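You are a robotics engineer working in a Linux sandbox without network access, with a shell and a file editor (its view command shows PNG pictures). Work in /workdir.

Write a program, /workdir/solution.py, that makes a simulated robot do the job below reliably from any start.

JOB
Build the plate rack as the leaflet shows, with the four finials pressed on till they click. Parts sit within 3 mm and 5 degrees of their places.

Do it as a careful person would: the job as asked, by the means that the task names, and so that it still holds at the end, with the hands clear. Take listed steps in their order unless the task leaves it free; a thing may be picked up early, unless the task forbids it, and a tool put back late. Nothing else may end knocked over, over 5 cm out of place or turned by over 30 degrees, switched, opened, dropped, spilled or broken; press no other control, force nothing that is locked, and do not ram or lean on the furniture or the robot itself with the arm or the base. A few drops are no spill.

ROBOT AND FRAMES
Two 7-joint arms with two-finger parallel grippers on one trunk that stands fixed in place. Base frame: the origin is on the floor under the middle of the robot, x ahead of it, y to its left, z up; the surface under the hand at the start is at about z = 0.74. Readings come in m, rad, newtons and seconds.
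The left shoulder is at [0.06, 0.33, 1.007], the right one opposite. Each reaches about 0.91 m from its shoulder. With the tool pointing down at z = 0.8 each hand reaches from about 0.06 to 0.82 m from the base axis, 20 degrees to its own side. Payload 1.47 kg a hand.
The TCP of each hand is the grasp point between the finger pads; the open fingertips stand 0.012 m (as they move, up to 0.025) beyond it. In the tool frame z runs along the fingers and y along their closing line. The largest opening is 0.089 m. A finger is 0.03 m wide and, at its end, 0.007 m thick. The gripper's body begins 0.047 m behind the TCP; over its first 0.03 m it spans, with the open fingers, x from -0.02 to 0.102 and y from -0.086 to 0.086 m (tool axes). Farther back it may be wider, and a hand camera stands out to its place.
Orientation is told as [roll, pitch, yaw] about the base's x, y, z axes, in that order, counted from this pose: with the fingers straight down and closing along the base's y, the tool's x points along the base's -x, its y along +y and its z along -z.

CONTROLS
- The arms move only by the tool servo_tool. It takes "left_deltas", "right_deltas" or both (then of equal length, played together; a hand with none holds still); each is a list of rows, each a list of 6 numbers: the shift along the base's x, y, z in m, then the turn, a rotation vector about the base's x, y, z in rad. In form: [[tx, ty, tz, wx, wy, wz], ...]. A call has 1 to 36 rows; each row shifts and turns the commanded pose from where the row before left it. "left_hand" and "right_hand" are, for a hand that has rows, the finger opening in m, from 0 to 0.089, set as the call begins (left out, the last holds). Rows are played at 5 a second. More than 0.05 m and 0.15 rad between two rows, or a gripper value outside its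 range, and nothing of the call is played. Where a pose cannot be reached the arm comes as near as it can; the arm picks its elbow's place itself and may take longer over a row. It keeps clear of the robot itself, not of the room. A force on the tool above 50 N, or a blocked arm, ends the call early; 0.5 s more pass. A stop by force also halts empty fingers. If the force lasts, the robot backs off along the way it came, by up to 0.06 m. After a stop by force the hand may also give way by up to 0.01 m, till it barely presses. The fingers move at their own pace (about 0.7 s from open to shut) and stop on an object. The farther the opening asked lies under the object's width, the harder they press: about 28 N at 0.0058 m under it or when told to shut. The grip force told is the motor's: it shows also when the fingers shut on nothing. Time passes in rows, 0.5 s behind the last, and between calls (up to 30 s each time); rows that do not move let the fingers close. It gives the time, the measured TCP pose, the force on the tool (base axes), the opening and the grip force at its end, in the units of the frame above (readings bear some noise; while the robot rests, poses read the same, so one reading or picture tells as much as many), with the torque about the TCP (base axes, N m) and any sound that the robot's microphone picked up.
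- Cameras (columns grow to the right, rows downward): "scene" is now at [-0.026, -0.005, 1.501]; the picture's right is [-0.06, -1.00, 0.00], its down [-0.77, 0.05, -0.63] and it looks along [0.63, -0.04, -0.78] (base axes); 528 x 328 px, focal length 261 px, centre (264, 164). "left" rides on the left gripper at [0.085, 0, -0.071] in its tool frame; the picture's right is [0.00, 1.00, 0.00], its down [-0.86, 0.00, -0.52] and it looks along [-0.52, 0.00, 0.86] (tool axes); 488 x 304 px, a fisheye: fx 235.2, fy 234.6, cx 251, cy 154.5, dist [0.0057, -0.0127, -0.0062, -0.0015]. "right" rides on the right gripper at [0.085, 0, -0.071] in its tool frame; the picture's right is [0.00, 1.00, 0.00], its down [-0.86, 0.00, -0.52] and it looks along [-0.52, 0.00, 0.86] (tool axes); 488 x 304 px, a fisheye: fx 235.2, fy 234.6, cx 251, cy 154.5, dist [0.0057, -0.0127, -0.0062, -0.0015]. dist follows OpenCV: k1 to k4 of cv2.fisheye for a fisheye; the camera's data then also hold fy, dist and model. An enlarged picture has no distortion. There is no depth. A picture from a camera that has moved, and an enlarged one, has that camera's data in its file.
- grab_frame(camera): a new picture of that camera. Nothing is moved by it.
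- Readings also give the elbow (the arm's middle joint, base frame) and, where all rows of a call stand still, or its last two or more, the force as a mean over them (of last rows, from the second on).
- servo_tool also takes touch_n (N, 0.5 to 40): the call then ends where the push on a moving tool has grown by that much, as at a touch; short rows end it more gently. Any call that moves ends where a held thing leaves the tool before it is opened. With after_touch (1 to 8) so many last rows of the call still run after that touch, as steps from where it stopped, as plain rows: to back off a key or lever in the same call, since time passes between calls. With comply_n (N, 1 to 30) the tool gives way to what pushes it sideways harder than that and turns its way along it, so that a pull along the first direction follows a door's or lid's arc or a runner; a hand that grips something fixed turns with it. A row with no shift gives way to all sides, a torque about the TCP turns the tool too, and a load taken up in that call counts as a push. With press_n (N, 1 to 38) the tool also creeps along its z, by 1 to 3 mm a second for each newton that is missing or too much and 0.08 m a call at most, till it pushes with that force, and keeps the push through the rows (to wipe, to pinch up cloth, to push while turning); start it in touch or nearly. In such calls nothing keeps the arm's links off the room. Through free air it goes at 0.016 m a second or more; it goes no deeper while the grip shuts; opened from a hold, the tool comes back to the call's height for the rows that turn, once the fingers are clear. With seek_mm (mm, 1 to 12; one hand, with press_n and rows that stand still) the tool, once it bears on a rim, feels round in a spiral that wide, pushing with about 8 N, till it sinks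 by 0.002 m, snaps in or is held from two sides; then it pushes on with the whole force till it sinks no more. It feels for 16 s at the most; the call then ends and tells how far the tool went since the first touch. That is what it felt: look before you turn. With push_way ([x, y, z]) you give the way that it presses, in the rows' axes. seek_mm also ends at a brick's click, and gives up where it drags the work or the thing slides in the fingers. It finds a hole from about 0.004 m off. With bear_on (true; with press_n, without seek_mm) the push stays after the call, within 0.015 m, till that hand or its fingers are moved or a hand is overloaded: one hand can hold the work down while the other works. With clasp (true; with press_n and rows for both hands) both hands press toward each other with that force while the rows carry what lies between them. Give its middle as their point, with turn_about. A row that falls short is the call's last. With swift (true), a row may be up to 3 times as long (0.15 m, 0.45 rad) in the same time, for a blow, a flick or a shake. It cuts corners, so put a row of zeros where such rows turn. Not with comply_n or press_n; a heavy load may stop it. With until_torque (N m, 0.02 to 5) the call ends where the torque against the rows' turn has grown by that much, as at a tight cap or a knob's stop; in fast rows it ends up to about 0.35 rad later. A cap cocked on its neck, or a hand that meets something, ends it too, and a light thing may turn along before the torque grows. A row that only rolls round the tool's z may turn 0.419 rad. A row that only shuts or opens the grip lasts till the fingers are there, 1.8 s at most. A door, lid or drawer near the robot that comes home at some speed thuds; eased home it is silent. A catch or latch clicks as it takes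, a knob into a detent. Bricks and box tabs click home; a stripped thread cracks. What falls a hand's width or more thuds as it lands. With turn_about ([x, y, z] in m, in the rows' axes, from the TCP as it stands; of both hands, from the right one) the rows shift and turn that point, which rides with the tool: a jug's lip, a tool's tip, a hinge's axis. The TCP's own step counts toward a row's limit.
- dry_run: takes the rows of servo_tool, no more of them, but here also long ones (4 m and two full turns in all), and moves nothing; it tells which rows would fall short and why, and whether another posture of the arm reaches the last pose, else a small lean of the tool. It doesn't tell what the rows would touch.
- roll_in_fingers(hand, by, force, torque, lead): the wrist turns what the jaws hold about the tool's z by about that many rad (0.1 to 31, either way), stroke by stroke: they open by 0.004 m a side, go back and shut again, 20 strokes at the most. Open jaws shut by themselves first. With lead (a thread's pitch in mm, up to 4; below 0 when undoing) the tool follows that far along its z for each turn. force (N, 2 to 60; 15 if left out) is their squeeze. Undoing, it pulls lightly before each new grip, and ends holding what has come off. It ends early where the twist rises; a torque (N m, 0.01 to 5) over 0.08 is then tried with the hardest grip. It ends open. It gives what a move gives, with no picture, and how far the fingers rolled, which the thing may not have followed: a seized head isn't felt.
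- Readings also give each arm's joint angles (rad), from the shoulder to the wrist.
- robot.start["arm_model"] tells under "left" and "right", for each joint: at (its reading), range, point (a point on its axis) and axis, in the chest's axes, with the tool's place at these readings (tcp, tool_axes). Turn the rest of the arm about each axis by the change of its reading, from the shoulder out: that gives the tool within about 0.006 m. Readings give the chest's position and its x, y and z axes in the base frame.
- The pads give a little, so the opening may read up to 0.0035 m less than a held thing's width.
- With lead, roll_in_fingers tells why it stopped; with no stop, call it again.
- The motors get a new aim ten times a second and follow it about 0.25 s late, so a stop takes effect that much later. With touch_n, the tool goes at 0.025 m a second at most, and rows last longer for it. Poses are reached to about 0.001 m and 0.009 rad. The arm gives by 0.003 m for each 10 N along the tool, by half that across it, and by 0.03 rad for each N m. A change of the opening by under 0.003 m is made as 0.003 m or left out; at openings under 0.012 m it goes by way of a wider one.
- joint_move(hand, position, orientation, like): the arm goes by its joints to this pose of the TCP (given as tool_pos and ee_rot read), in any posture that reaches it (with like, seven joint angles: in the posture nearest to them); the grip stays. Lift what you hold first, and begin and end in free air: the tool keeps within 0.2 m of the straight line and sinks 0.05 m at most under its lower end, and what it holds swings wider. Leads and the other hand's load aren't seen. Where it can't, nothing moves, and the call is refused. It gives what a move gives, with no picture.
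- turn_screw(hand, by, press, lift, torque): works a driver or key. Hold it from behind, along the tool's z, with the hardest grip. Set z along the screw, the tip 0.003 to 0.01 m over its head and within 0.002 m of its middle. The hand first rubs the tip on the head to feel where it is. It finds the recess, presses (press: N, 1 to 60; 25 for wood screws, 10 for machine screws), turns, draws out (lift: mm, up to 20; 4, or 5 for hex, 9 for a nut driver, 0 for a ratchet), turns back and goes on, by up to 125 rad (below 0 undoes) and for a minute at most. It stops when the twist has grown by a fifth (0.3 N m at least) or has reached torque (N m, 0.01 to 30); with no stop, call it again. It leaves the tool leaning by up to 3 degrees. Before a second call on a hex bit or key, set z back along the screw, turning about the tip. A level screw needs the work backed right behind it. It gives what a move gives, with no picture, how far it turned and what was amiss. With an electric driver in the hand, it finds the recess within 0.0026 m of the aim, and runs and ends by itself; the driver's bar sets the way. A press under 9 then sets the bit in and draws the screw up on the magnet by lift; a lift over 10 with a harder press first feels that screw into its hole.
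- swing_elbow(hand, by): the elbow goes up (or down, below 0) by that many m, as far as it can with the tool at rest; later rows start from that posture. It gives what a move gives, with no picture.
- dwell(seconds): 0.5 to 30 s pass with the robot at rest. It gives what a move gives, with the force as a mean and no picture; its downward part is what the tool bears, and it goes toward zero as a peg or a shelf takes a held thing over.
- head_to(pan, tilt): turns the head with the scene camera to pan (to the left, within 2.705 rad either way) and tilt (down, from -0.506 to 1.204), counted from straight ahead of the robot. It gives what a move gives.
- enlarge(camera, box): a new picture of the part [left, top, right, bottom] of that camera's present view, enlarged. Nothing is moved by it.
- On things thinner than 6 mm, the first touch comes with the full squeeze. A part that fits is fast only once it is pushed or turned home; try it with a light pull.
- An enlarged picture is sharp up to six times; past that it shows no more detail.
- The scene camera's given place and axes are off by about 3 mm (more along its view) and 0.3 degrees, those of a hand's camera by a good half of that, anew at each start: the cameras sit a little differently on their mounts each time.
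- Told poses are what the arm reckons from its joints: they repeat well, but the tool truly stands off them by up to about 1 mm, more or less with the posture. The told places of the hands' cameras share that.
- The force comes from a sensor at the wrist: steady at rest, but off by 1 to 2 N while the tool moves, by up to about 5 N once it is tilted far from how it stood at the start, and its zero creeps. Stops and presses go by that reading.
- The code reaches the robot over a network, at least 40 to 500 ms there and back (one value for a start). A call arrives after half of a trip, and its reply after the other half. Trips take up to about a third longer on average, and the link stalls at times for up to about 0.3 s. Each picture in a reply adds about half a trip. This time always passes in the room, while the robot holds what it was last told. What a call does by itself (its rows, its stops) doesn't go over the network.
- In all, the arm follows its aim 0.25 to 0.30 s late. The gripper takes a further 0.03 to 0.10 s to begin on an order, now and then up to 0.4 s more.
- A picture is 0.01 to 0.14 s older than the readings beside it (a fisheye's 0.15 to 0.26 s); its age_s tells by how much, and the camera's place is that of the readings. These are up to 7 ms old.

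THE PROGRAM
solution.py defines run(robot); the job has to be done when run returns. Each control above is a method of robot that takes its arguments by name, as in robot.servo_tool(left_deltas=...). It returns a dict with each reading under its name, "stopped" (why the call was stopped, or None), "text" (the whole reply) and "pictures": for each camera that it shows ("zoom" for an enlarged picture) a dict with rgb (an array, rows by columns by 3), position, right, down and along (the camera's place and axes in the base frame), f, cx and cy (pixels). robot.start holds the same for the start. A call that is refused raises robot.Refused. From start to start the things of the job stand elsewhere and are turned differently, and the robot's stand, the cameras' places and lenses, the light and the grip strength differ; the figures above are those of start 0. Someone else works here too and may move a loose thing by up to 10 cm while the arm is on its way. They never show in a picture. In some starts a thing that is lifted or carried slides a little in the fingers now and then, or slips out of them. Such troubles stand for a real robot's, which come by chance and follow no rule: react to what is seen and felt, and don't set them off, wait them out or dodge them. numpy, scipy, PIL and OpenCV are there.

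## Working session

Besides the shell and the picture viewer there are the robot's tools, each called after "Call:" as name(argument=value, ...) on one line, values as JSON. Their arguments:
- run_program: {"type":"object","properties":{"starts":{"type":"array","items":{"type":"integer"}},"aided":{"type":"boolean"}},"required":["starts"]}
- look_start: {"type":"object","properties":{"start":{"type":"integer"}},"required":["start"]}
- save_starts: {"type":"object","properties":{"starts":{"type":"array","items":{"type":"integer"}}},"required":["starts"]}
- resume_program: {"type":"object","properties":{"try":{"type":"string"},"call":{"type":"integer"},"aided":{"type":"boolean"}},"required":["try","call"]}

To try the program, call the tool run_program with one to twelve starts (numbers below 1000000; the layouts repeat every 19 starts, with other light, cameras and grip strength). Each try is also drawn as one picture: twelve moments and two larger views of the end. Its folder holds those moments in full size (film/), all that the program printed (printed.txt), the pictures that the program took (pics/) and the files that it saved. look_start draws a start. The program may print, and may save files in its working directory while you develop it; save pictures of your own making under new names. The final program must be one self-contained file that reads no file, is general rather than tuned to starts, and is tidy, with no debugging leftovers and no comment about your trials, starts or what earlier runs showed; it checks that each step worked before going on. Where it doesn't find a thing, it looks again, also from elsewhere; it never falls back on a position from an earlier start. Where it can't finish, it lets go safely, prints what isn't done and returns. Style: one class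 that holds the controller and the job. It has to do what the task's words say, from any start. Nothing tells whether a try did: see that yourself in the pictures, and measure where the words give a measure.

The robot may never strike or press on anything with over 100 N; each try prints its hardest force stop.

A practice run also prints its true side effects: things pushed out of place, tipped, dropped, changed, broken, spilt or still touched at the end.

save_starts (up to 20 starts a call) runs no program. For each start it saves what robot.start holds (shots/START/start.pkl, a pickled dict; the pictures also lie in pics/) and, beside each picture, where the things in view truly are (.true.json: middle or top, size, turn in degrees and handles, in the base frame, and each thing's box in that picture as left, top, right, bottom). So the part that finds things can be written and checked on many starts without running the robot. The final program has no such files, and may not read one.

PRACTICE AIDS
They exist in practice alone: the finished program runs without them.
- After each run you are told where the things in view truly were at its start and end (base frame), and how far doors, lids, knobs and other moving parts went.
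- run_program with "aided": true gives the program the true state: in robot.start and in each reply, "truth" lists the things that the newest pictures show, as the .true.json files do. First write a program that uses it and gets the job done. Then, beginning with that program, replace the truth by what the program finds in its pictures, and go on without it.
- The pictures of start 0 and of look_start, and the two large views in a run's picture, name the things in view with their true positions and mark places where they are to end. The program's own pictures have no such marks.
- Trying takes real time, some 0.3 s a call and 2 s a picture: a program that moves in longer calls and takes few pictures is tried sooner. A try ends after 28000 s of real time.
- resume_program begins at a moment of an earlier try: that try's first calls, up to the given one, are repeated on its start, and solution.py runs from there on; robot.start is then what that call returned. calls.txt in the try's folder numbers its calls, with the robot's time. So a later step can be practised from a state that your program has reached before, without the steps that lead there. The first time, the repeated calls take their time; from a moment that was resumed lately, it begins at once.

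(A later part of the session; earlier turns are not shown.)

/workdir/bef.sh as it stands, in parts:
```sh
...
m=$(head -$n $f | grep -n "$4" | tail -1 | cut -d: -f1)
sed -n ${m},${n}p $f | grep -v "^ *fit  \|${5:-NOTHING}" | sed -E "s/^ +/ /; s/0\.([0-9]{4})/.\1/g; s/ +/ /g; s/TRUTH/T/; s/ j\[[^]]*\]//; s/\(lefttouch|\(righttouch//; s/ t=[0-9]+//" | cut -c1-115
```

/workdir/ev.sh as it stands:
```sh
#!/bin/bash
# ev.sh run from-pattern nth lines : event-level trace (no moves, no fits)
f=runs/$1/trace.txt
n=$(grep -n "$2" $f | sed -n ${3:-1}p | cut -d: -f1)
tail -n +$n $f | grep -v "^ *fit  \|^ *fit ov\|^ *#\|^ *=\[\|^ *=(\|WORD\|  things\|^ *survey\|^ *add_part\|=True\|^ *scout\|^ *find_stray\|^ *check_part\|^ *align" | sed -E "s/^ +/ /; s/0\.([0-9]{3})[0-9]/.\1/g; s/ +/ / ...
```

Call:
run_program(starts=[122,123,124,125,126,127,128,129], aided=true)

```text
start 122: the program ran to its end; ended at 2502 s after 1549 calls; force stops 0; side effects: none; picture: runs/027_start122/film.png
truly, at the start (base frame, m): plate rack base middle [0.634, 0.025, 0.751], turned -96.0 degrees; corner post middle [0.603, 0.369, 0.818], turned -90.0 degrees; corner post middle [0.603, 0.323, 0.818], turned -90.0 degrees; corner post middle [0.603, 0.277, 0.818], turned -90.0 degrees; corner post middle [0.603, 0.231, 0.818], turned -90.0 degrees; dowel middle [0.555, 0.369, 0.804], turned -90.0 degrees; dowel middle [0.555, 0.323, 0.804], turned -90.0 degrees; dowel middle [0.555, 0.277, 0.804], turned -90.0 degrees; dowel middle [0.555, 0.231, 0.804], turned -90.0 degrees; dowel middle [0.507, 0.369, 0.804], turned -90.0 degrees; dowel middle [0.507, 0.323, 0.804], turned -90.0 degrees; dowel middle [0.507, 0.277, 0.804], turned -90.0 degrees; dowel middle [0.507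, 0.231, 0.804], turned -90.0 degrees; drilled top rail middle [0.584, -0.216, 0.76], turned -6.0 degrees; walnut cap strip middle [0.612, -0.335, 0.756], turned 3.0 degrees; drilled top rail middle [0.615, -0.281, 0.76], turned 0.0 degrees
truly, at the end (base frame, m): plate rack base middle [0.636, 0.025, 0.751], turned -96.0 degrees; corner post middle [0.599, 0.154, 0.814], turned -112.0 degrees; corner post middle [0.574, -0.095, 0.814], turned -129.0 degrees; corner post middle [0.698, 0.144, 0.814], turned -101.0 degrees; corner post middle [0.673, -0.105, 0.814], turned -115.0 degrees; dowel middle [0.594, 0.104, 0.805], turned -119.0 degrees; dowel middle [0.589, 0.054, 0.805], turned -116.0 degrees; dowel middle [0.584, 0.004, 0.805], turned -114.0 degrees; dowel middle [0.579, -0.046, 0.805], turned -114.0 degrees; dowel middle [0.693, 0.094, 0.805], turned -117.0 degrees; dowel middle [0.688, 0.044, 0.805], turned -113.0 degrees; dowel middle [0.683, -0.005, 0.805], turned -116.0 degrees; dowel middle [0.678, -0.055, 0.805], turned -119.0 degrees; drilled top rail middle [0.587, 0.029, 0.855], turned 84.0 degrees; walnut cap strip middle [0.587, 0.03, 0.867], turned 84.0 degrees; drilled top rail middle [0.686, 0.019, 0.855], turned 84.0 degrees
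the dowel does not go down.
the hand cannot hold the strip over its place.
the hand cannot hold the strip over its place.
INJ in finial.
INJ in finial.
INJ in finial.
INJ hover finial.
a finial is nowhere to be seen.
The rack is built.
real 2805 cpu 270 MB 367

start 123: the program ran to its end; ended at 2462 s after 1499 calls; force stops 0; side effects: none; picture: runs/027_start123/film.png
truly, at the start (base frame, m): plate rack base middle [0.751, 0.117, 0.751], turned -88.0 degrees; corner post middle [0.753, 0.469, 0.818], turned -90.0 degrees; corner post middle [0.753, 0.423, 0.818], turned -90.0 degrees; corner post middle [0.753, 0.377, 0.818], turned -90.0 degrees; corner post middle [0.753, 0.331, 0.818], turned -90.0 degrees; dowel middle [0.705, 0.469, 0.804], turned -90.0 degrees; dowel middle [0.705, 0.423, 0.804], turned -90.0 degrees; dowel middle [0.705, 0.377, 0.804], turned -90.0 degrees; dowel middle [0.705, 0.331, 0.804], turned -90.0 degrees; dowel middle [0.657, 0.469, 0.804], turned -90.0 degrees; dowel middle [0.657, 0.423, 0.804], turned -90.0 degrees; dowel middle [0.657, 0.377, 0.804], turned -90.0 degrees; dowel middle [0.657, 0.331, 0.804], turned -90.0 degrees; drilled top rail middle [0.781, -0.107, 0.76], turned 167.0 degrees; walnut cap strip middle [0.768, -0.247, 0.756], turned -1.0 degrees; drilled top rail middle [0.765, -0.181, 0.76], turned 0.0 degrees
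truly, at the end (base frame, m): plate rack base middle [0.56, 0.104, 0.751], turned -89.0 degrees; corner post middle [0.508, 0.228, 0.814], turned -114.0 degrees; corner post middle [0.513, -0.022, 0.814], turned -136.0 degrees; corner post middle [0.608, 0.23, 0.814], turned -104.0 degrees; corner post middle [0.613, -0.02, 0.814], turned -123.0 degrees; dowel middle [0.509, 0.178, 0.805], turned -121.0 degrees; dowel middle [0.51, 0.128, 0.805], turned -124.0 degrees; dowel middle [0.511, 0.078, 0.805], turned -126.0 degrees; dowel middle [0.512, 0.028, 0.805], turned -124.0 degrees; dowel middle [0.609, 0.179, 0.805], turned -117.0 degrees; dowel middle [0.61, 0.129, 0.805], turned -120.0 degrees; dowel middle [0.611, 0.079, 0.805], turned -121.0 degrees; dowel middle [0.612, 0.029, 0.805], turned -119.0 degrees; drilled top rail middle [0.511, 0.103, 0.855], turned -89.0 degrees; walnut cap strip middle [0.511, 0.103, 0.867], turned 91.0 degrees; drilled top rail middle [0.611, 0.104, 0.855], turned 91.0 degrees
a finial is not where it was seen.
a finial slipped out of the fingers.
a rail slipped out of the fingers.
INJ hover finial.
the fingers met something on their way to a finial.
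the fingers met something on their way to a finial.
INJ off finial.
INJ in finial.
the left hand did not reach its place.
the left hand did not reach its place.
a finial slipped out of the fingers.
INJ off finial.
The rack is built.
real 2655 cpu 299 MB 377

start 124: the program ran to its end; ended at 2788 s after 1429 calls; force stops 0; side effects: none; picture: runs/027_start124/film.png
truly, at the start (base frame, m): plate rack base middle [0.703, 0.133, 0.751], turned -77.0 degrees; corner post middle [0.703, 0.469, 0.818], turned -90.0 degrees; corner post middle [0.703, 0.423, 0.818], turned -90.0 degrees; corner post middle [0.703, 0.377, 0.818], turned -90.0 degrees; corner post middle [0.703, 0.331, 0.818], turned -90.0 degrees; dowel middle [0.655, 0.469, 0.804], turned -90.0 degrees; dowel middle [0.655, 0.423, 0.804], turned -90.0 degrees; dowel middle [0.655, 0.377, 0.804], turned -90.0 degrees; dowel middle [0.655, 0.331, 0.804], turned -90.0 degrees; dowel middle [0.607, 0.469, 0.804], turned -90.0 degrees; dowel middle [0.607, 0.423, 0.804], turned -90.0 degrees; dowel middle [0.607, 0.377, 0.804], turned -90.0 degrees; dowel middle [0.607, 0.331, 0.804], turned -90.0 degrees; drilled top rail middle [0.715, -0.123, 0.76], turned 0.0 degrees; walnut cap strip middle [0.715, -0.239, 0.756], turned 0.0 degrees; drilled top rail middle [0.635, -0.192, 0.76], turned 180.0 degrees
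truly, at the end (base frame, m): plate rack base middle [0.558, 0.095, 0.751], turned -77.0 degrees; corner post middle [0.481, 0.205, 0.814], turned -119.0 degrees; corner post middle [0.539, -0.039, 0.814], turned -136.0 degrees; corner post middle [0.579, 0.227, 0.814], turned -107.0 degrees; corner post middle [0.636, -0.016, 0.814], turned -121.0 degrees; dowel middle [0.493, 0.156, 0.805], turned -126.0 degrees; dowel middle [0.504, 0.107, 0.805], turned -125.0 degrees; dowel middle [0.516, 0.059, 0.805], turned -127.0 degrees; dowel middle [0.527, 0.01, 0.805], turned -125.0 degrees; dowel middle [0.59, 0.179, 0.805], turned -120.0 degrees; dowel middle [0.601, 0.13, 0.805], turned -121.0 degrees; dowel middle [0.613, 0.082, 0.805], turned -121.0 degrees; dowel middle [0.624, 0.033, 0.805], turned -118.0 degrees; drilled top rail middle [0.607, 0.106, 0.855], turned 103.0 degrees; walnut cap strip middle [0.608, 0.106, 0.867], turned 103.0 degrees; drilled top rail middle [0.51, 0.083, 0.855], turned -77.0 degrees
the fingers missed the holes of the base.
INJ in finial.
INJ in finial.
a finial is nowhere to be seen.
a finial is not where it was seen.
INJ in finial.
no hand gets at a finial.
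no hand gets at a finial.
no hand gets at a finial.
no hand gets at a finial.
GAVE UP finial the same step failed again and again
the left hand did not reach its place.
the left hand did not reach its place.
The rack is built.
real 3022 cpu 444 MB 365

start 125: the program ran to its end; ended at 3102 s after 1312 calls; force stops 0; side effects: none; picture: runs/027_start125/film.png
truly, at the start (base frame, m): plate rack base middle [0.714, 0.164, 0.751], turned 93.0 degrees; corner post middle [0.653, 0.519, 0.818], turned -90.0 degrees; corner post middle [0.653, 0.473, 0.818], turned -90.0 degrees; corner post middle [0.653, 0.427, 0.818], turned -90.0 degrees; corner post middle [0.653, 0.381, 0.818], turned -90.0 degrees; dowel middle [0.605, 0.519, 0.804], turned -90.0 degrees; dowel middle [0.605, 0.473, 0.804], turned -90.0 degrees; dowel middle [0.605, 0.427, 0.804], turned -90.0 degrees; dowel middle [0.605, 0.381, 0.804], turned -90.0 degrees; dowel middle [0.557, 0.519, 0.804], turned -90.0 degrees; dowel middle [0.557, 0.473, 0.804], turned -90.0 degrees; dowel middle [0.557, 0.427, 0.804], turned -90.0 degrees; dowel middle [0.557, 0.381, 0.804], turned -90.0 degrees; drilled top rail middle [0.665, -0.073, 0.76], turned 0.0 degrees; walnut cap strip middle [0.665, -0.189, 0.756], turned 0.0 degrees; drilled top rail middle [0.665, -0.131, 0.76], turned 0.0 degrees
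truly, at the end (base frame, m): plate rack base middle [0.551, 0.121, 0.751], turned 93.0 degrees; corner post middle [0.495, 0.243, 0.814], turned -120.0 degrees; corner post middle [0.508, -0.007, 0.814], turned -141.0 degrees; corner post middle [0.595, 0.248, 0.814], turned -108.0 degrees; corner post middle [0.607, -0.001, 0.814], turned -126.0 degrees; dowel middle [0.498, 0.193, 0.805], turned -125.0 degrees; dowel middle [0.5, 0.143, 0.805], turned -127.0 degrees; dowel middle [0.503, 0.093, 0.806], turned -129.0 degrees; dowel middle [0.505, 0.043, 0.805], turned -130.0 degrees; dowel middle [0.597, 0.198, 0.805], turned -124.0 degrees; dowel middle [0.6, 0.148, 0.805], turned -121.0 degrees; dowel middle [0.602, 0.098, 0.805], turned -124.0 degrees; dowel middle [0.605, 0.049, 0.806], turned -125.0 degrees; drilled top rail middle [0.502, 0.118, 0.855], turned 93.0 degrees; walnut cap strip middle [0.502, 0.119, 0.867], turned 93.0 degrees; drilled top rail middle [0.601, 0.123, 0.855], turned 93.0 degrees
a finial slipped out of the fingers.
INJ in finial.
no hand gets at a finial.
no hand gets at a finial.
no hand gets at a finial.
no hand gets at a finial.
GAVE UP finial the same step failed again and again
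INJ off finial.
no hand gets at a finial.
no hand gets at a finial.
no hand gets at a finial.
no hand gets at a finial.
no hand gets at a finial.
GAVE UP finial the same step failed again and again
no hand gets at a finial.
a finial cannot be taken where it lies.
no hand gets at a finial.
no hand gets at a finial.
no hand gets at a finial.
no hand gets at a finial.
no hand gets at a finial.
no hand gets at a finial.
no hand gets at a finial.
no hand gets at a finial.
GAVE UP finial the same step failed again and again
The rack is built.
real 3826 cpu 1231 MB 371

start 126: the program ran to its end; ended at 2974 s after 1378 calls; force stops 0; side effects: none; picture: runs/027_start126/film.png
truly, at the start (base frame, m): plate rack base middle [0.707, -0.01, 0.751], turned -69.0 degrees; corner post middle [0.653, 0.319, 0.818], turned -90.0 degrees; corner post middle [0.653, 0.273, 0.818], turned -90.0 degrees; corner post middle [0.653, 0.227, 0.818], turned -90.0 degrees; corner post middle [0.653, 0.181, 0.818], turned -90.0 degrees; dowel middle [0.605, 0.319, 0.804], turned -90.0 degrees; dowel middle [0.605, 0.273, 0.804], turned -90.0 degrees; dowel middle [0.605, 0.227, 0.804], turned -90.0 degrees; dowel middle [0.605, 0.181, 0.804], turned -90.0 degrees; dowel middle [0.557, 0.319, 0.804], turned -90.0 degrees; dowel middle [0.557, 0.273, 0.804], turned -90.0 degrees; dowel middle [0.557, 0.227, 0.804], turned -90.0 degrees; dowel middle [0.557, 0.181, 0.804], turned -90.0 degrees; drilled top rail middle [0.665, -0.273, 0.76], turned 0.0 degrees; walnut cap strip middle [0.668, -0.381, 0.756], turned -3.0 degrees; drilled top rail middle [0.665, -0.331, 0.76], turned 0.0 degrees
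truly, at the end (base frame, m): plate rack base middle [0.542, -0.071, 0.751], turned -68.0 degrees; corner post middle [0.448, 0.025, 0.814], turned -127.0 degrees; corner post middle [0.544, -0.206, 0.814], turned -83.0 degrees; corner post middle [0.541, 0.064, 0.814], turned -109.0 degrees; corner post middle [0.636, -0.167, 0.814], turned -117.0 degrees; dowel middle [0.467, -0.021, 0.805], turned -118.0 degrees; dowel middle [0.486, -0.067, 0.805], turned -125.0 degrees; dowel middle [0.506, -0.113, 0.805], turned -124.0 degrees; dowel middle [0.525, -0.16, 0.805], turned -122.0 degrees; dowel middle [0.559, 0.018, 0.805], turned -120.0 degrees; dowel middle [0.579, -0.028, 0.805], turned -117.0 degrees; dowel middle [0.598, -0.075, 0.805], turned -114.0 degrees; dowel middle [0.617, -0.121, 0.805], turned -115.0 degrees; drilled top rail middle [0.588, -0.052, 0.855], turned 113.0 degrees; walnut cap strip middle [0.496, -0.09, 0.867], turned 112.0 degrees; drilled top rail middle [0.496, -0.091, 0.855], turned 112.0 degrees
a finial is not where it was seen.
a post slipped out of the fingers.
the post in the hand and the rack cannot be made out.
the left hand did not reach its place.
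the left hand did not reach its place.
a rail slipped out of the fingers.
INJ off finial.
INJ in finial.
no hand gets at a finial.
no hand gets at a finial.
no hand gets at a finial.
no hand gets at a finial.
GAVE UP finial the same step failed again and again
INJ off finial.
no hand gets at a finial.
no hand gets at a finial.
no hand gets at a finial.
no hand gets at a finial.
no hand gets at a finial.
GAVE UP finial the same step failed again and again
the right hand did not reach its place.
the right hand did not reach its place.
The rack is built.
real 3354 cpu 505 MB 379

start 127: the program ran to its end; ended at 1662 s after 1135 calls; force stops 0; side effects: none; picture: runs/027_start127/film.png
truly, at the start (base frame, m): plate rack base middle [0.62, 0.117, 0.751], turned -87.0 degrees; corner post middle [0.603, 0.469, 0.818], turned -90.0 degrees; corner post middle [0.603, 0.423, 0.818], turned -90.0 degrees; corner post middle [0.603, 0.377, 0.818], turned -90.0 degrees; corner post middle [0.603, 0.331, 0.818], turned -90.0 degrees; dowel middle [0.555, 0.469, 0.804], turned -90.0 degrees; dowel middle [0.555, 0.423, 0.804], turned -90.0 degrees; dowel middle [0.555, 0.377, 0.804], turned -90.0 degrees; dowel middle [0.555, 0.331, 0.804], turned -90.0 degrees; dowel middle [0.507, 0.469, 0.804], turned -90.0 degrees; dowel middle [0.507, 0.423, 0.804], turned -90.0 degrees; dowel middle [0.507, 0.377, 0.804], turned -90.0 degrees; dowel middle [0.507, 0.331, 0.804], turned -90.0 degrees; drilled top rail middle [0.593, -0.108, 0.76], turned -165.0 degrees; walnut cap strip middle [0.615, -0.239, 0.756], turned 0.0 degrees; drilled top rail middle [0.688, -0.187, 0.76], turned 0.0 degrees
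truly, at the end (base frame, m): plate rack base middle [0.582, 0.089, 0.751], turned -87.0 degrees; corner post middle [0.525, 0.211, 0.814], turned -119.0 degrees; corner post middle [0.539, -0.038, 0.814], turned -137.0 degrees; corner post middle [0.625, 0.217, 0.814], turned -106.0 degrees; corner post middle [0.639, -0.033, 0.814], turned -122.0 degrees; dowel middle [0.528, 0.161, 0.805], turned -125.0 degrees; dowel middle [0.531, 0.111, 0.805], turned -125.0 degrees; dowel middle [0.534, 0.061, 0.805], turned -125.0 degrees; dowel middle [0.536, 0.011, 0.805], turned -124.0 degrees; dowel middle [0.628, 0.167, 0.805], turned -121.0 degrees; dowel middle [0.63, 0.117, 0.805], turned -121.0 degrees; dowel middle [0.633, 0.067, 0.805], turned -124.0 degrees; dowel middle [0.636, 0.017, 0.806], turned -119.0 degrees; drilled top rail middle [0.632, 0.092, 0.855], turned 93.0 degrees; walnut cap strip middle [0.633, 0.092, 0.867], turned 93.0 degrees; drilled top rail middle [0.532, 0.086, 0.855], turned 93.0 degrees
the fingers did not close on a strip.
INJ hover finial.
INJ hover finial.
a finial is not where it was seen.
INJ in finial.
no hand gets at a finial.
no hand gets at a finial.
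no hand gets at a finial.
GAVE UP finial the same step failed again and again
the right hand did not reach its place.
INJ in finial.
no hand gets at a finial.
no hand gets at a finial.
no hand gets at a finial.
GAVE UP finial the same step failed again and again
The rack is built.
real 1910 cpu 193 MB 374

start 128: the program ran to its end; ended at 3119 s after 1533 calls; force stops 0; side effects: none; picture: runs/027_start128/film.png
truly, at the start (base frame, m): plate rack base middle [0.729, -0.037, 0.751], turned 78.0 degrees; corner post middle [0.653, 0.369, 0.818], turned -90.0 degrees; corner post middle [0.653, 0.323, 0.818], turned -90.0 degrees; corner post middle [0.653, 0.277, 0.818], turned -90.0 degrees; corner post middle [0.653, 0.231, 0.818], turned -90.0 degrees; dowel middle [0.605, 0.369, 0.804], turned -90.0 degrees; dowel middle [0.605, 0.323, 0.804], turned -90.0 degrees; dowel middle [0.605, 0.277, 0.804], turned -90.0 degrees; dowel middle [0.605, 0.231, 0.804], turned -90.0 degrees; dowel middle [0.557, 0.369, 0.804], turned -90.0 degrees; dowel middle [0.557, 0.323, 0.804], turned -90.0 degrees; dowel middle [0.557, 0.277, 0.804], turned -90.0 degrees; dowel middle [0.557, 0.231, 0.804], turned -90.0 degrees; drilled top rail middle [0.665, -0.223, 0.76], turned 0.0 degrees; walnut cap strip middle [0.667, -0.339, 0.756], turned 4.0 degrees; drilled top rail middle [0.665, -0.281, 0.76], turned 0.0 degrees
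truly, at the end (base frame, m): plate rack base middle [0.614, -0.023, 0.751], turned 79.0 degrees; corner post middle [0.59, 0.109, 0.814], turned -116.0 degrees; corner post middle [0.541, -0.136, 0.814], turned -134.0 degrees; corner post middle [0.688, 0.09, 0.814], turned -106.0 degrees; corner post middle [0.639, -0.156, 0.814], turned -120.0 degrees; dowel middle [0.58, 0.06, 0.805], turned -124.0 degrees; dowel middle [0.57, 0.011, 0.805], turned -120.0 degrees; dowel middle [0.561, -0.038, 0.805], turned -117.0 degrees; dowel middle [0.551, -0.087, 0.805], turned -119.0 degrees; dowel middle [0.678, 0.041, 0.805], turned -121.0 degrees; dowel middle [0.668, -0.008, 0.805], turned -109.0 degrees; dowel middle [0.658, -0.057, 0.805], turned -116.0 degrees; dowel middle [0.648, -0.106, 0.805], turned -119.0 degrees; drilled top rail middle [0.566, -0.014, 0.855], turned 79.0 degrees; walnut cap strip middle [0.664, -0.033, 0.867], turned 79.0 degrees; drilled top rail middle [0.663, -0.033, 0.855], turned 79.0 degrees
the dowel does not go down.
the fingers did not close on a strip.
INJ off finial.
INJ off finial.
INJ in finial.
no hand gets at a finial.
no hand gets at a finial.
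no hand gets at a finial.
no hand gets at a finial.
GAVE UP finial the same step failed again and again
INJ hover finial.
no hand gets at a finial.
no hand gets at a finial.
no hand gets at a finial.
no hand gets at a finial.
GAVE UP finial the same step failed again and again
The rack is built.
real 3449 cpu 287 MB 368

start 129: the program ran to its end; ended at 1940 s after 1131 calls; force stops 0; side effects: pr finial3 on the floor; picture: runs/027_start129/film.png
truly, at the start (base frame, m): plate rack base middle [0.62, 0.115, 0.751], turned 92.0 degrees; corner post middle [0.603, 0.519, 0.818], turned -90.0 degrees; corner post middle [0.603, 0.473, 0.818], turned -90.0 degrees; corner post middle [0.603, 0.427, 0.818], turned -90.0 degrees; corner post middle [0.603, 0.381, 0.818], turned -90.0 degrees; dowel middle [0.555, 0.519, 0.804], turned -90.0 degrees; dowel middle [0.555, 0.473, 0.804], turned -90.0 degrees; dowel middle [0.555, 0.427, 0.804], turned -90.0 degrees; dowel middle [0.555, 0.381, 0.804], turned -90.0 degrees; dowel middle [0.507, 0.519, 0.804], turned -90.0 degrees; dowel middle [0.507, 0.473, 0.804], turned -90.0 degrees; dowel middle [0.507, 0.427, 0.804], turned -90.0 degrees; dowel middle [0.507, 0.381, 0.804], turned -90.0 degrees; drilled top rail middle [0.615, -0.073, 0.76], turned 0.0 degrees; walnut cap strip middle [0.612, -0.195, 0.756], turned 2.0 degrees; drilled top rail middle [0.491, -0.131, 0.758], turned -4.0 degrees
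truly, at the end (base frame, m): plate rack base middle [0.595, 0.124, 0.751], turned 91.0 degrees; corner post middle [0.542, 0.247, 0.814], turned -119.0 degrees; corner post middle [0.548, -0.003, 0.814], turned -139.0 degrees; corner post middle [0.642, 0.249, 0.814], turned -108.0 degrees; corner post middle [0.648, -0.001, 0.814], turned -127.0 degrees; dowel middle [0.544, 0.197, 0.805], turned -126.0 degrees; dowel middle [0.545, 0.147, 0.805], turned -124.0 degrees; dowel middle [0.546, 0.097, 0.805], turned -126.0 degrees; dowel middle [0.547, 0.047, 0.805], turned -126.0 degrees; dowel middle [0.643, 0.199, 0.805], turned -126.0 degrees; dowel middle [0.645, 0.149, 0.805], turned -122.0 degrees; dowel middle [0.646, 0.099, 0.805], turned -123.0 degrees; dowel middle [0.647, 0.049, 0.805], turned -123.0 degrees; drilled top rail middle [0.545, 0.122, 0.855], turned -89.0 degrees; walnut cap strip middle [0.645, 0.125, 0.867], turned -89.0 degrees; drilled top rail middle [0.645, 0.124, 0.855], turned -89.0 degrees
INJ in finial.
no hand gets at a finial.
INJ off finial.
INJ in finial.
no hand gets at a finial.
no hand gets at a finial.
no hand gets at a finial.
no hand gets at a finial.
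GAVE UP finial the same step failed again and again
a finial slipped out of the fingers.
the right hand did not reach its place.
the right hand did not reach its place.
a finial slipped out of the fingers.
no hand gets at a finial.
no hand gets at a finial.
GAVE UP finial the same step failed again and again
The rack is built.
real 2259 cpu 363 MB 363
```

```bash
cd /workdir
for s in 122 123 124 125 126 127 128 129; do echo == $s; ./ev.sh 027_start$s "INJECT" 1 900 125 | grep "INJECT\|settle\|nudge_way\|^ pick\|PRINT\|snap\|set_down" | grep -v "PRINT Trouble: INJ\|real\|is built" | sed -E 's/\(ns,ns,ns\)//; s/finial@//; s/PRINT (Trouble: )?/! /; s/ y[-0-9.]+ l0.0\]/]/g; s/plan\(//; s/ o=.*//; s/SOUND heard: //; s/no hand gets at a finial/nohand/' | uniq | awk '{k=$0; if(!(k in s)||k~/snap/){print} s[k]=1}' | tr '\n' '|' | cut -c1-1900; echo; done
```

```text
== 122
 INJECT in [.620 -.003 .890 y84.0 l0.3]| settle [.627 -.013 .755 y0.0 l2.1] | pick [.627 -.012 .755] [.480 .000 .740] right c=1.67| set_down [.480 .000 .740]| pick [.370 -.001 .740] [.573 -.094 .871] right c=0.00| snap| pick [.437 .094 .740] [.673 -.105 .871] right c=0.00| INJECT in [.640 .032 .890 y84.2 l0.2]| settle [.648 .027 .758 y0.0 l3.5] | pick [.647 .027 .758] [.510 .120 .740] right c=1.92| set_down [.510 .120 .740]| pick [.392 -.052 .740] [.672 -.105 .871] right c=0.00| snap| pick [.480 -.000 .740] [.599 .153 .871] left c=0.15| INJECT in [.647 .066 .889 y83.7 l0.1]| settle [.645 .063 .757 y0.0 l3.1] | pick [.645 .064 .757] [.480 .030 .740] left c=1.72| set_down [.480 .030 .740]| pick [.480 .031 .740] [.598 .153 .871] left c=0.10| snap| pick [.509 .119 .740] [.698 .143 .871] left c=0.40| INJECT hover [.702 .143 .890 y84.1 l0.2]|! a finial is nowhere to be seen.| settle [.704 .199 .756 h-14.6 t-79.2]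 | nudge_way [.704 .199 .755 h-14.6 t-79.2]| settle [.709 .211 .756 h-12.3 t-85.2] | pick [.709 .211 .753 h-12.3 t-85.2] [.690 .285 .752 y90.0 l90.0] left c=2.03| set_down [.690 .285 .752 y90.0 l90.0]| pick [.691 .285 .752 y-89.4 l90.0] [.690 .300 .740] left c=2.17| set_down [.690 .300 .740]| pick [.688 .299 .740] [.697 .143 .871] left c=0.05| snap|

== 123
 INJECT hover [.508 -.022 .891 y90.7 l0.3]| settle [.446 -.138 .749 y-170.4 l91.0] | pick [.412 .031 .739] [.613 -.020 .870] right c=0.10|! the fingers met something on their way to a finial.| pick [.412 .030 .739] [.614 -.020 .870] left c=0.19| settle [.451 .049 .755 h96.2 t-74.7] | pick [.412 .031 .739] [.508 .227 .870] right c=0.68| snap| pick [.879 .238 .739] [.512 -.022 .870] left c=0.77| INJECT off [.516 -.025 .909 y91.1 l0.1]| settle [.643 -.057 .753 h53.3 t-81.6] | pick [.446 -.138 .752 y-171.1 l91.0] [.472 -.120 .739] left c=1.43| set_down [.472 -.120 .739]| pick [.473 -.121 .739] [.513 -.022 .870] left c=0.00| snap| pick [.643 -.057 .754 h53.3 t-81.6] [.592 -.120 .739] left c=2.44| set_down [.592 -.120 .739]| pick [.591 -.121 .739] [.613 -.020 .870] right c=0.05| INJECT in [.563 .038 .888 y91.2 l0.3]| settle [.568 .075 .771 y-176.4 l86.8] | pick [.568 .075 .771 y-176.4 l86.8] [.412 .135 .751 y-90.0 l90.0] right c=1.69| set_down [.412 .135 .751 y-90.0 l90.0]| pick [.451 .049 .756 h95.9 t-74.7] [.412 .015 .751 y-90.0 l90.0] left c=2.71| set_down [.412 .015 .751 y-90.0 l90.0]| pick [.408 .011 .751 y89.5 l90.0] [.412 .000 .739] left c=1.50| set_down [.412 .000 .739]| pick [.411 -.000 .739] [.613 -.021 .870] left c=0.00|! the left hand did not reach its place.| set_down [.412 .570 .739]| pick [.411 .570 .739] [.609 .230 .870] left c=0.11|! a finial slipped out of the fingers.| settle [.562 .501 .753 h175.0 t-81.0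] | pick [.412 .131 .751 y91.5 l90.0] [.412 .120 .739] left c=1.73| set_down [.412 .120 .739]| pick [.413 .119 .739] [.613 -.019 .870] right c=0.15| snap| pick [.562 .501 .754 h175.0 t-81.0] [.562 .555 .751 y-90.0 l90.0] left c=2.06| set_down [.562 .555 .751 y-90.0 l90.0]| pick [.562 .554 .751 y90.1 l90.0] [.562 .540 .739] left c=1.78| set_down [.562 .540 .739]| pick [.563 .540 .739] [.609 .229 .870] left c=0.00| INJECT off [.601 .229 .901 y91.0 l0.1]| se

== 124
 INJECT in [.583 .058 .890 y103.1 l0.1]| pick [.455 -.030 .740] [.579 .226 .871] left c=0.25| snap| pick [.425 .088 .740] [.637 -.015 .871] right c=0.39| INJECT in [.577 .077 .891]| pick [.453 .267 .740] [.637 -.016 .871] left c=0.97| snap|! a finial is nowhere to be seen.| settle [.561 .081 .773 y-43.5 l90.7] | settle [.497 .083 .773 y144.5 l91.0] | pick [.561 .081 .773 y-43.5 l90.7] [.425 .075 .753 y-90.0 l90.0] right c=2.07| set_down [.425 .075 .753 y-90.0 l90.0]|! a finial is not where it was seen.| settle [.435 .067 .752 y-139.6 l88.3] | nudge_way [.498 .083 .773 y144.8 l91.0]| settle [.513 .081 .775 y145.0 l90.0] | nudge_way [.513 .081 .775 y145.0 l90.0]| settle [.580 .086 .777 h54.0 t-77.3] | pick [.580 .086 .777 h54.0 t-77.3] [.455 -.045 .753 y-90.0 l90.0] right c=2.21| set_down [.455 -.045 .753 y-90.0 l90.0]| pick [.435 .067 .752 y-139.6 l88.3] [.425 .060 .740] left c=2.07| set_down [.425 .060 .740]| pick [.425 .060 .740] [.538 -.040 .871] right c=0.35| INJECT in [.563 .023 .890 y103.5 l0.3]| settle [.621 .024 .771 y-130.4 l89.8] | nudge_way [.621 .024 .771 y-130.4 l89.8]|! nohand.|! GAVE UP finial the same step failed again and again| nudge_way [.457 -.047 .753 y108.7 l90.0]| settle [.461 -.070 .757 h88.2 t-74.3] | pick [.461 -.070 .757 h88.2 t-74.3] [.455 -.075 .753 y-90.0 l90.0] left c=1.65| set_down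 [.455 -.075 .753 y-90.0 l90.0]| pick [.456 -.078 .753 y89.3 l90.0] [.455 -.090 .740] left c=1.28| set_down [.455 -.090 .740]| pick [.451 -.084 .740] [.536 -.038 .871] left c=0.00|! the left hand did not reach its place.| set_down [.365 .570 .740]| pick [.366 .571 .740] [.539 -.039 .871] left c=0.16| snap|

== 125
 INJECT in [.551 .071 .889 y92.7 l0.1]| settle [.532 .053 .777 h147.9 t-77.8] | nudge_way [.532 .053 .777 h147.9 t-77.8]|! nohand.| nudge_way [.531 .053 .777 h148.2 t-77.8]| nudge_way [.531 .053 .777 h148.4 t-77.8]| nudge_way [.531 .053 .777 h148.5 t-77.8]|! GAVE UP finial the same step failed again and again| pick [.408 .270 .739] [.507 -.007 .870] left c=0.32| INJECT off [.534 -.007 .901 y92.7 l0.1]| settle [.566 -.023 .772 y96.3 l86.9] | nudge_way [.566 -.023 .772 y96.3 l86.9]| settle [.532 .053 .776 h147.5 t-77.0] | nudge_way [.532 .053 .776 h147.5 t-77.0]| nudge_way [.532 .053 .776 h147.9 t-77.0]| nudge_way [.532 .053 .776 h148.4 t-77.0]| nudge_way [.532 .053 .776 h148.6 t-77.0]| nudge_way [.532 .053 .776 h148.8 t-77.0]| nudge_way [.632 .245 .752 y90.2 l89.8]| settle [.635 .220 .754 h-101.5 t-83.6] | nudge_way [.635 .220 .753 h-101.5 t-83.6]| settle [.634 .198 .754 h-105.7 t-83.5] | nudge_way [.634 .198 .753 h-105.7 t-83.5]| settle [.630 .172 .753 y-126.7 l90.9] | nudge_way [.630 .172 .752 y-126.7 l90.9]| nudge_way [.628 .171 .752 y-126.9 l90.9]| settle [.635 .163 .754 h-131.0 t-81.0] | nudge_way [.635 .163 .754 h-131.0 t-81.0]| settle [.637 .177 .754 h-131.7 t-80.0] | pick [.637 .177 .754 h-131.7 t-80.0] [.468 .330 .739] left c=2.62|! a finial cannot be taken where it lies.| nudge_way [.637 .177 .754 h-127.6 t-80.0]| settle [.630 .188 .755 h-102.4 t-82.2] | nudge_way [.630 .188 .754 h-102.4 t-82.2]| settle [.631 .173 .754 h-96.2 t-84.3] | nudge_way [.631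 .173 .753 h-96.2 t-84.3]| nudge_way [.631 .173 .753 h-95.7 t-84.3]| nudge_way [.631 .173 .753 h-95.1 t-84.3]| nudge_way [.631 .172 .753 h-94.4 t-84.3]| settle [.532 .053 .776 h147.2 t-78.2] | nudge_way [.532 .053 .776 h147.2 t-78.2]| nudge_way [.532 .053 .776 h147.7 t-78.2]| nudge_way [.532 .054 .776 h148.1 t-78.2]| nudge_way [.532 .053 .776 h148.4 t-78.2]| nudge_way [.532 .053 .776 h148.6 t-78.2]|

== 126
 INJECT off [.532 -.206 .890 y112.6 l0.3]| settle [.500 -.203 .755 h59.6 t-80.2] | pick [.739 .229 .740] [.539 .065 .871] left c=0.12| snap| pick [.404 -.088 .740] [.543 -.204 .871] right c=0.45| INJECT in [.526 -.008 .889 y112.2 l0.1]| settle [.488 .024 .773 h42.9 t-84.4] | nudge_way [.488 .024 .773 h42.9 t-84.4]|! nohand.|! GAVE UP finial the same step failed again and again| pick [.387 -.015 .740] [.634 -.165 .871] left c=0.85| INJECT off [.619 -.164 .912 y112.1 l0.2]| settle [.488 .024 .773 h42.6 t-84.1] | nudge_way [.488 .024 .773 h42.6 t-84.1]| settle [.528 -.187 .775 h-145.0 t-78.0] | nudge_way [.528 -.187 .775 h-145.0 t-78.0]| nudge_way [.528 -.186 .775 h-144.8 t-78.0]| nudge_way [.528 -.186 .775 h-144.6 t-78.0]| nudge_way [.528 -.186 .775 h-144.5 t-78.0]| nudge_way [.528 -.186 .775 h-144.4 t-78.0]| nudge_way [.500 -.203 .755 h54.4 t-80.2]| settle [.486 -.190 .749 y55.1 l90.0] | nudge_way [.486 -.190 .752 y55.1 l90.0]| settle [.465 -.191 .751 y85.0 l91.4] | pick [.465 -.191 .752 y85.0 l91.4] [.436 -.195 .752 y-90.0 l90.0] right c=1.89| set_down [.436 -.195 .752 y-90.0 l90.0]| pick [.435 -.195 .752 y-90.1 l90.0] [.436 -.210 .740] right c=2.02| set_down [.436 -.210 .740]| pick [.436 -.210 .740] [.635 -.166 .871] right c=0.20|! the right hand did not reach its place.| set_down [.316 -.510 .740]| pick [.315 -.508 .740] [.634 -.165 .871] right c=0.73| snap|

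== 127
 INJECT hover [.538 -.037 .894]| settle [.540 -.038 .872 y-0.0 l1.3] | snap| pick [.401 .376 .739] [.626 .216 .870] left c=0.26| INJECT hover [.622 .217 .891 y92.9 l0.3]| settle [.364 .109 .752 h-128.7 t-83.8] | pick [.348 .265 .739] [.626 .216 .870] left c=0.60| snap| pick [.478 .011 .739] [.526 .211 .870] right c=0.82|! a finial is not where it was seen.| settle [.431 .092 .737 y-0.0 l0.7] | pick [.431 .092 .739] [.526 .211 .870] left c=0.10| INJECT in [.580 .154 .889 y92.8 l0.4]| settle [.580 .161 .756 y0.0 l1.7] | nudge_way [.580 .161 .756]|! nohand.|! GAVE UP finial the same step failed again and again| pick [.364 .109 .752 h-128.6 t-83.8] [.364 .120 .739] right c=1.30| set_down [.364 .120 .739]|! the right hand did not reach its place.| set_down [.332 -.570 .739]| pick [.335 -.572 .739] [.640 -.032 .870] right c=0.03| INJECT in [.564 .100 .889 y93.2 l0.1]| settle [.581 .162 .756 y-0.0 l0.3] | nudge_way [.581 .162 .756]|

== 128
 INJECT off [.537 -.165 .896 y79.3 l0.3]| settle [.447 -.329 .755 h-123.2 t-75.7] | pick [.456 .047 .740] [.541 -.136 .871] right c=0.00| snap| pick [.438 -.090 .740] [.639 -.155 .871] right c=0.10| INJECT off [.659 -.176 .908 y79.3 l0.3]| settle [.835 -.234 .755 h-151.0 t-83.1] | pick [.588 .162 .740] [.687 .089 .871] left c=0.99| snap| pick [.448 -.329 .756 h-123.1 t-75.7] [.470 -.330 .740] right c=1.68| set_down [.470 -.330 .740]| pick [.470 -.330 .740] [.640 -.155 .871] right c=0.00| INJECT in [.629 .056 .889 y79.3 l0.4]| settle [.629 .055 .756 y0.0 l0.8] | nudge_way [.628 .055 .756]|! nohand.|! GAVE UP finial the same step failed again and again| nudge_way [.835 -.234 .754 h-149.5 t-83.1]| settle [.804 -.191 .756 h-149.6 t-83.9] | pick [.804 -.191 .753 h-149.6 t-83.9] [.680 -.285 .752 y-90.0 l90.0] right c=2.04| set_down [.680 -.285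 .752 y-90.0 l90.0]| pick [.680 -.286 .752 y89.8 l90.0] [.680 -.300 .740] right c=1.73| set_down [.680 -.300 .740]| pick [.681 -.300 .740] [.641 -.156 .871] right c=0.00| INJECT hover [.647 -.152 .892 y78.9 l0.2]| settle [.632 -.126 .772 y-6.1 l87.4] | nudge_way [.632 -.126 .772 y-6.1 l87.4]|

== 129
 INJECT in [.580 .063 .889 y91.3 l0.3]| settle [.575 .054 .757 y0.0 l1.7] | nudge_way [.576 .054 .757]|! nohand.| pick [.576 .054 .757] [.452 .000 .740] right c=2.45| set_down [.452 .000 .740]| pick [.453 -.000 .740] [.548 -.003 .871] left c=0.05| snap| pick [.457 .074 .740] [.648 -.000 .871] left c=0.30| INJECT off [.648 .025 .906 y91.5 l0.1]| settle [.807 -.009 .751 y170.1 l89.7] | pick [.517 .312 .740] [.648 -.001 .871] left c=0.45| snap| pick [.490 .124 .740] [.543 .247 .871] right c=0.95| INJECT in [.596 .198 .890 y91.5 l0.4]| settle [.640 .168 .770 y-136.4 l88.9] | nudge_way [.640 .168 .770 y-136.4 l88.9]|! GAVE UP finial the same step failed again and again| pick [.807 -.009 .752 y170.1 l89.7] [.613 -.109 .752 y-135.0 l90.0] left c=2.60| set_down [.613 -.109 .752 y-135.0 l90.0]| pick [.614 -.109 .752 y-134.0 l90.0] [.602 -.120 .740] left c=1.92|! a finial slipped out of the fingers.| settle [.583 -.115 .756 h74.8 t-78.6] | pick [.583 -.115 .755 h74.8 t-78.6] [.602 -.105 .752 y-90.0 l90.0] right c=1.83| set_down [.602 -.105 .752 y-90.0 l90.0]| pick [.602 -.107 .752 y-89.2 l90.0] [.602 -.120 .740] right c=1.76| set_down [.602 -.120 .740]|! the right hand did not reach its place.| set_down [.272 -.510 .740]| settle [.640 .168 .771 y-136.7 l89.7] | nudge_way [.640 .168 .771 y-136.7 l89.7]|
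```

```bash
cd /workdir && show(){ f=runs/$1/trace.txt; n=$(grep -n "did not reach" $f | sed -n ${2}p | cut -d: -f1); sed -n $((n-$3)),$((n+$4))p $f | grep -v "^ *fit \|TRUTH\|things\|survey" | sed -E "s/^ +/ /; s/0\.([0-9]{3})[0-9]/.\1/g; s/ +/ /g; s/ F\[[^]]*\]//; s/\(lefttouch|\(righttouch//; s/ t=[0-9]+//; s/hand out of reach.*/OOR/" | cut -c1-120; }; show 027_start129 1 34 48; echo; show 027_start127 1 16 2;  echo; show 027_start123 1 16 2
```

```text
 check_part right finial@[.583 -.115 .755 h74.8 t-78.6]
 #1043 r n2 [.575 -.143 .807 h72.9 t35.7] o.044 j[-1.0, 1.1, 1.2, 2.1, -0.9] 
 #1044 r n11 T3.5 [.575 -.143 .768 h73.0 t35.7] o.044 j[-0.9, 1.1, 1.1, 2.1, -0.9] 
 #1045 r n1 [.576 -.143 .769 h72.5 t35.8] o.024 j[-0.9, 1.1, 1.1, 2.1, -1.0] 
 #1046 r n5 [.575 -.142 .802 h73.1 t35.6] o.024 j[-1.0, 1.1, 1.2, 2.1, -0.9] 
 set_down [.602 -.105 .752 y-90.0 l90.0]
 #1047 r n6 [.603 -.131 .796 h89.7 t24.5] o.024 j[-0.8, 1.1, 1.2, 1.8, -0.8] 
 #1050 r n3 [.603 -.131 .791 h89.7 t24.0] o.024 j[-0.8, 1.1, 1.2, 1.8, -0.8] 
 WORD stopped in row 9 (right hand): the force on the tool changed by as much as was asked; the commanded pose now lies 
 #1051 r n11 T2.5 [.603 -.131 .772 h89.8 t24.0] o.024 j[-0.7, 1.1, 1.2, 1.8, -0.9] STOP 9  
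 #1052 r n1 [.603 -.131 .772 h89.7 t24.0] o.034 j[-0.7, 1.1, 1.2, 1.8, -0.9] 
 #1053 r n8 [.603 -.141 .825 h89.7 t24.0] o.034 j[-0.8, 1.1, 1.3, 1.8, -0.8] 
 check_part right finial@[.602 -.105 .752 y-90.0 l90.0]
 =True
add_part finial
 shift_aside finial@[.602 -.107 .752 y-89.2 l90.0]
 pick finial@[.602 -.107 .752 y-89.2 l90.0] [.602 -.120 .740 y0.0 l0.0] plan(right c=1.76 o=0.045 w=0.025 take=[-.017 .0
 #1056 r n22 [.251 -.561 1.0495 h-28.6 t0.1] o.034 j[-2.7, 1.1, 2.4, 2.3, -0.7] 
 #1058 r n18 [.601 -.132 .818 h-90.0 t-24.3] o.044 j[-0.4, 0.6, 0.7, 1.9, 0.1] 
 check_part right finial@[.602 -.107 .752 y-89.2 l90.0]
 #1061 r n2 [.603 -.133 .809 h-87.3 t-24.3] o.044 j[-0.4, 0.6, 0.7, 1.9, 0.1] 
 #1062 r n11 T3.5 [.603 -.133 .769 h-87.3 t-24.3] o.044 j[-0.3, 0.7, 0.6, 1.9, 0.0] 
 #1063 r n1 [.603 -.133 .769 h-87.4 t-24.3] o.024 j[-0.3, 0.7, 0.6, 1.9, 0.0] 
 #1064 r n5 [.603 -.133 .804 h-87.4 t-24.3] o.024 j[-0.4, 0.6, 0.7, 1.9, 0.1] 
 set_down [.602 -.120 .740 y0.0 l0.0]
 #1065 r n31 [.587 -.125 .789 h21.2 t65.6] o.024 j[-0.8, 0.9, 1.0, 2.3, -3.1] 
 #1068 r n3 [.587 -.124 .789 h21.4 t66.1] o.024 j[-0.9, 1.1, 1.1, 2.3, -3.1] right OOR
 #1069 r n3 [.587 -.125 .788 h21.3 t66.1] o.024 j[-1.0, 1.3, 1.2, 2.3, -3.1] right OOR
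 #1070 r n3 [.587 -.125 .788 h21.2 t66.4] o.024 j[-1.1, 1.5, 1.2, 2.3, -3.1] right OOR
PRINT Trouble: the right hand did not reach its place.
recover
 #1071 r n26 [.587 -.125 1.0087 h21.3 t66.4] o.024 j[-1.2, 1.2, 1.7, 2.4, -2.3] 
 #1072 r n18 [.249 -.560 1.0508 h-28.6 t-0.2] o.024 j[-2.3, 1.4, 2.4, 2.2, -0.9] 
 put_away
 set_down [.272 -.510 .740 y0.0 l0.0]
 #1083 r n22 [.257 -.540 .910 h12.7 t36.3] o.024 j[-3.1, 2.1, 1.9, 2.8, -1.2] right OOR
 #1084 r n12 [.258 -.541 .909 h13.1 t36.3] o.024 j[-3.1, 2.1, 1.9, 2.8, -1.2] right OOR
 #1085 r n11 [.259 -.541 .908 h14.0 t36.6] o.024 j[-3.1, 2.1, 1.8, 2.8, -1.2] right OOR
PRINT Trouble: the right hand did not reach its place.
recover
 SOUND heard: thud
 WORD stopped in row 11 (right hand): the held thing left the tool; the commanded pose is now the measured one
 #1086 r n11 [.259 -.541 1.0101 h14.0 t36.6] o0.0 j[-2.9, 1.8, 2.2, 2.7, -0.8] STOP 11 (right hand): the held thing left
PRINT Trouble: a finial slipped out of the fingers.
recover
 SOUND heard: thud
 #1087 r n5 [.259 -.541 1.0400 h14.0 t36.6] o0.0 j[-2.8, 1.7, 2.3, 2.6, -0.8] heard: thud
 #1088 r n13 [.250 -.560 1.0504 h-28.7 t0.1] o0.0 j[-2.7, 1.1, 2.4, 2.3, -0.7] 
add_part finial
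 hunt finial
 scout [ 0.261 -.541 0.76 ] .200
 #1098 r n7 [.319 -.603 1.0252 h-46.4 t5.5] o.088 j[-1.0, -0.4, 0.1, 2.3, 0.1] 
 #1100 r n10 [.346 -.534 1.0252 h4.8 t5.9] o.088 j[-0.7, -0.5, 0.0, 2.4, 0.1] 
 =(ns,ns,ns)
 find_stray (ns,ns,ns) finial [ 0.261 -.541 0.76 ] .250 .550

 pick finial@[.364 .109 .752 h-128.6 t-83.8] [.364 .120 .739 y0.0 l0.0] plan(right c=1.30 o=0.045 w=0.025 take=[-.017 .0
 #1044 r n21 [.381 .129 .818 h51.7 t-30.2] o.044 j[0.6, 1.1, 0.8, 1.0, -0.5] 
 check_part right finial@[.364 .109 .752 h-128.6 t-83.8]
 #1047 r n2 [.381 .129 .808 h51.2 t-30.5] o.044 j[0.6, 1.1, 0.7, 0.9, -0.5] 
 #1048 r n11 T3.5 [.381 .129 .768 h51.2 t-30.5] o.044 j[0.6, 1.2, 0.7, 1.0, -0.5] 
 #1049 r n1 [.381 .129 .769 h51.3 t-30.5] o.024 j[0.6, 1.2, 0.7, 1.0, -0.5] 
 #1050 r n5 [.381 .128 .803 h51.2 t-30.5] o.024 j[0.6, 1.1, 0.7, 1.0, -0.5] 
 set_down [.364 .120 .739 y0.0 l0.0]
 #1051 r n18 [.355 .104 .790 h56.0 t65.3] o.024 j[-0.6, 1.4, 1.2, 2.5, -3.1] 
 #1052 r n3 [.355 .104 .790 h55.9 t65.3] o.024 j[-0.6, 1.4, 1.2, 2.5, -3.1] right OOR
 #1053 r n3 [.353 .104 .789 h55.4 t65.0] o.024 j[-0.6, 1.4, 1.2, 2.5, -3.1] 
 #1056 r n3 [.354 .104 .790 h55.5 t65.0] o.024 j[-0.6, 1.4, 1.2, 2.5, -3.1] right OOR
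 #1057 r n3 [.353 .104 .790 h55.4 t65.0] o.024 j[-0.6, 1.4, 1.2, 2.5, -3.1] right OOR
 #1058 r n3 [.354 .105 .790 h55.4 t65.0] o.024 j[-0.6, 1.4, 1.2, 2.5, -3.1] right OOR
PRINT Trouble: the right hand did not reach its place.
recover
 #1059 r n26 [.354 .105 1.0086 h55.4 t65.0] o.024 j[-0.8, 1.2, 1.8, 2.5, -2.3] 

 =True
add_part finial
 pick finial@[.411 -.000 .739 y-0.0 l0.0] [.613 -.021 .870 y90.9 l0.0] plan(left c=0.00 o=0.045 w=0.025 take=[.000 .000 
 #1271 l n12 [.411 -.000 .822 h-43.0 t0.1] o.044 j[0.2, 0.9, 1.0, 1.5, 2.3] 
 check_part left finial@[.411 -.000 .739 y-0.0 l0.0]
 #1273 l n2 [.410 .000 .812 h-43.0 t0.1] o.044 j[0.2, 1.0, 1.0, 1.5, 2.3] 
 #1274 l n11 T3.5 [.410 .000 .772 h-43.0 t0.1] o.044 j[0.2, 1.0, 1.0, 1.6, 2.2] 
 #1275 l n1 [.410 .000 .772 h-43.0 t0.1] o0.024 j[0.2, 1.0, 1.0, 1.6, 2.2] 
 #1276 l n5 [.410 .000 .807 h-43.0 t0.1] o0.024 j[0.2, 1.0, 1.0, 1.5, 2.3] 
 insert (-.125,-.050,.131)
 align
 #1277 l n13 [.483 -.007 .957 h-39.1 t0.1] o0.024 j[0.5, 1.1, 0.8, 0.6, 2.4] left OOR
 #1278 l n6 [.486 -.007 .955 h-38.7 t0.1] o0.024 j[0.5, 1.1, 0.7, 0.5, 2.5] left OOR
 #1279 l n6 [.488 -.006 .955 h-38.6 t0.4] o0.024 j[0.5, 1.1, 0.7, 0.5, 2.5] left OOR
PRINT Trouble: the left hand did not reach its place.
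recover
 #1280 l n8 [.487 -.005 .963 h-38.6 t0.8] o0.024 j[0.6, 1.1, 0.6, 0.5, 2.6] left OOR
```

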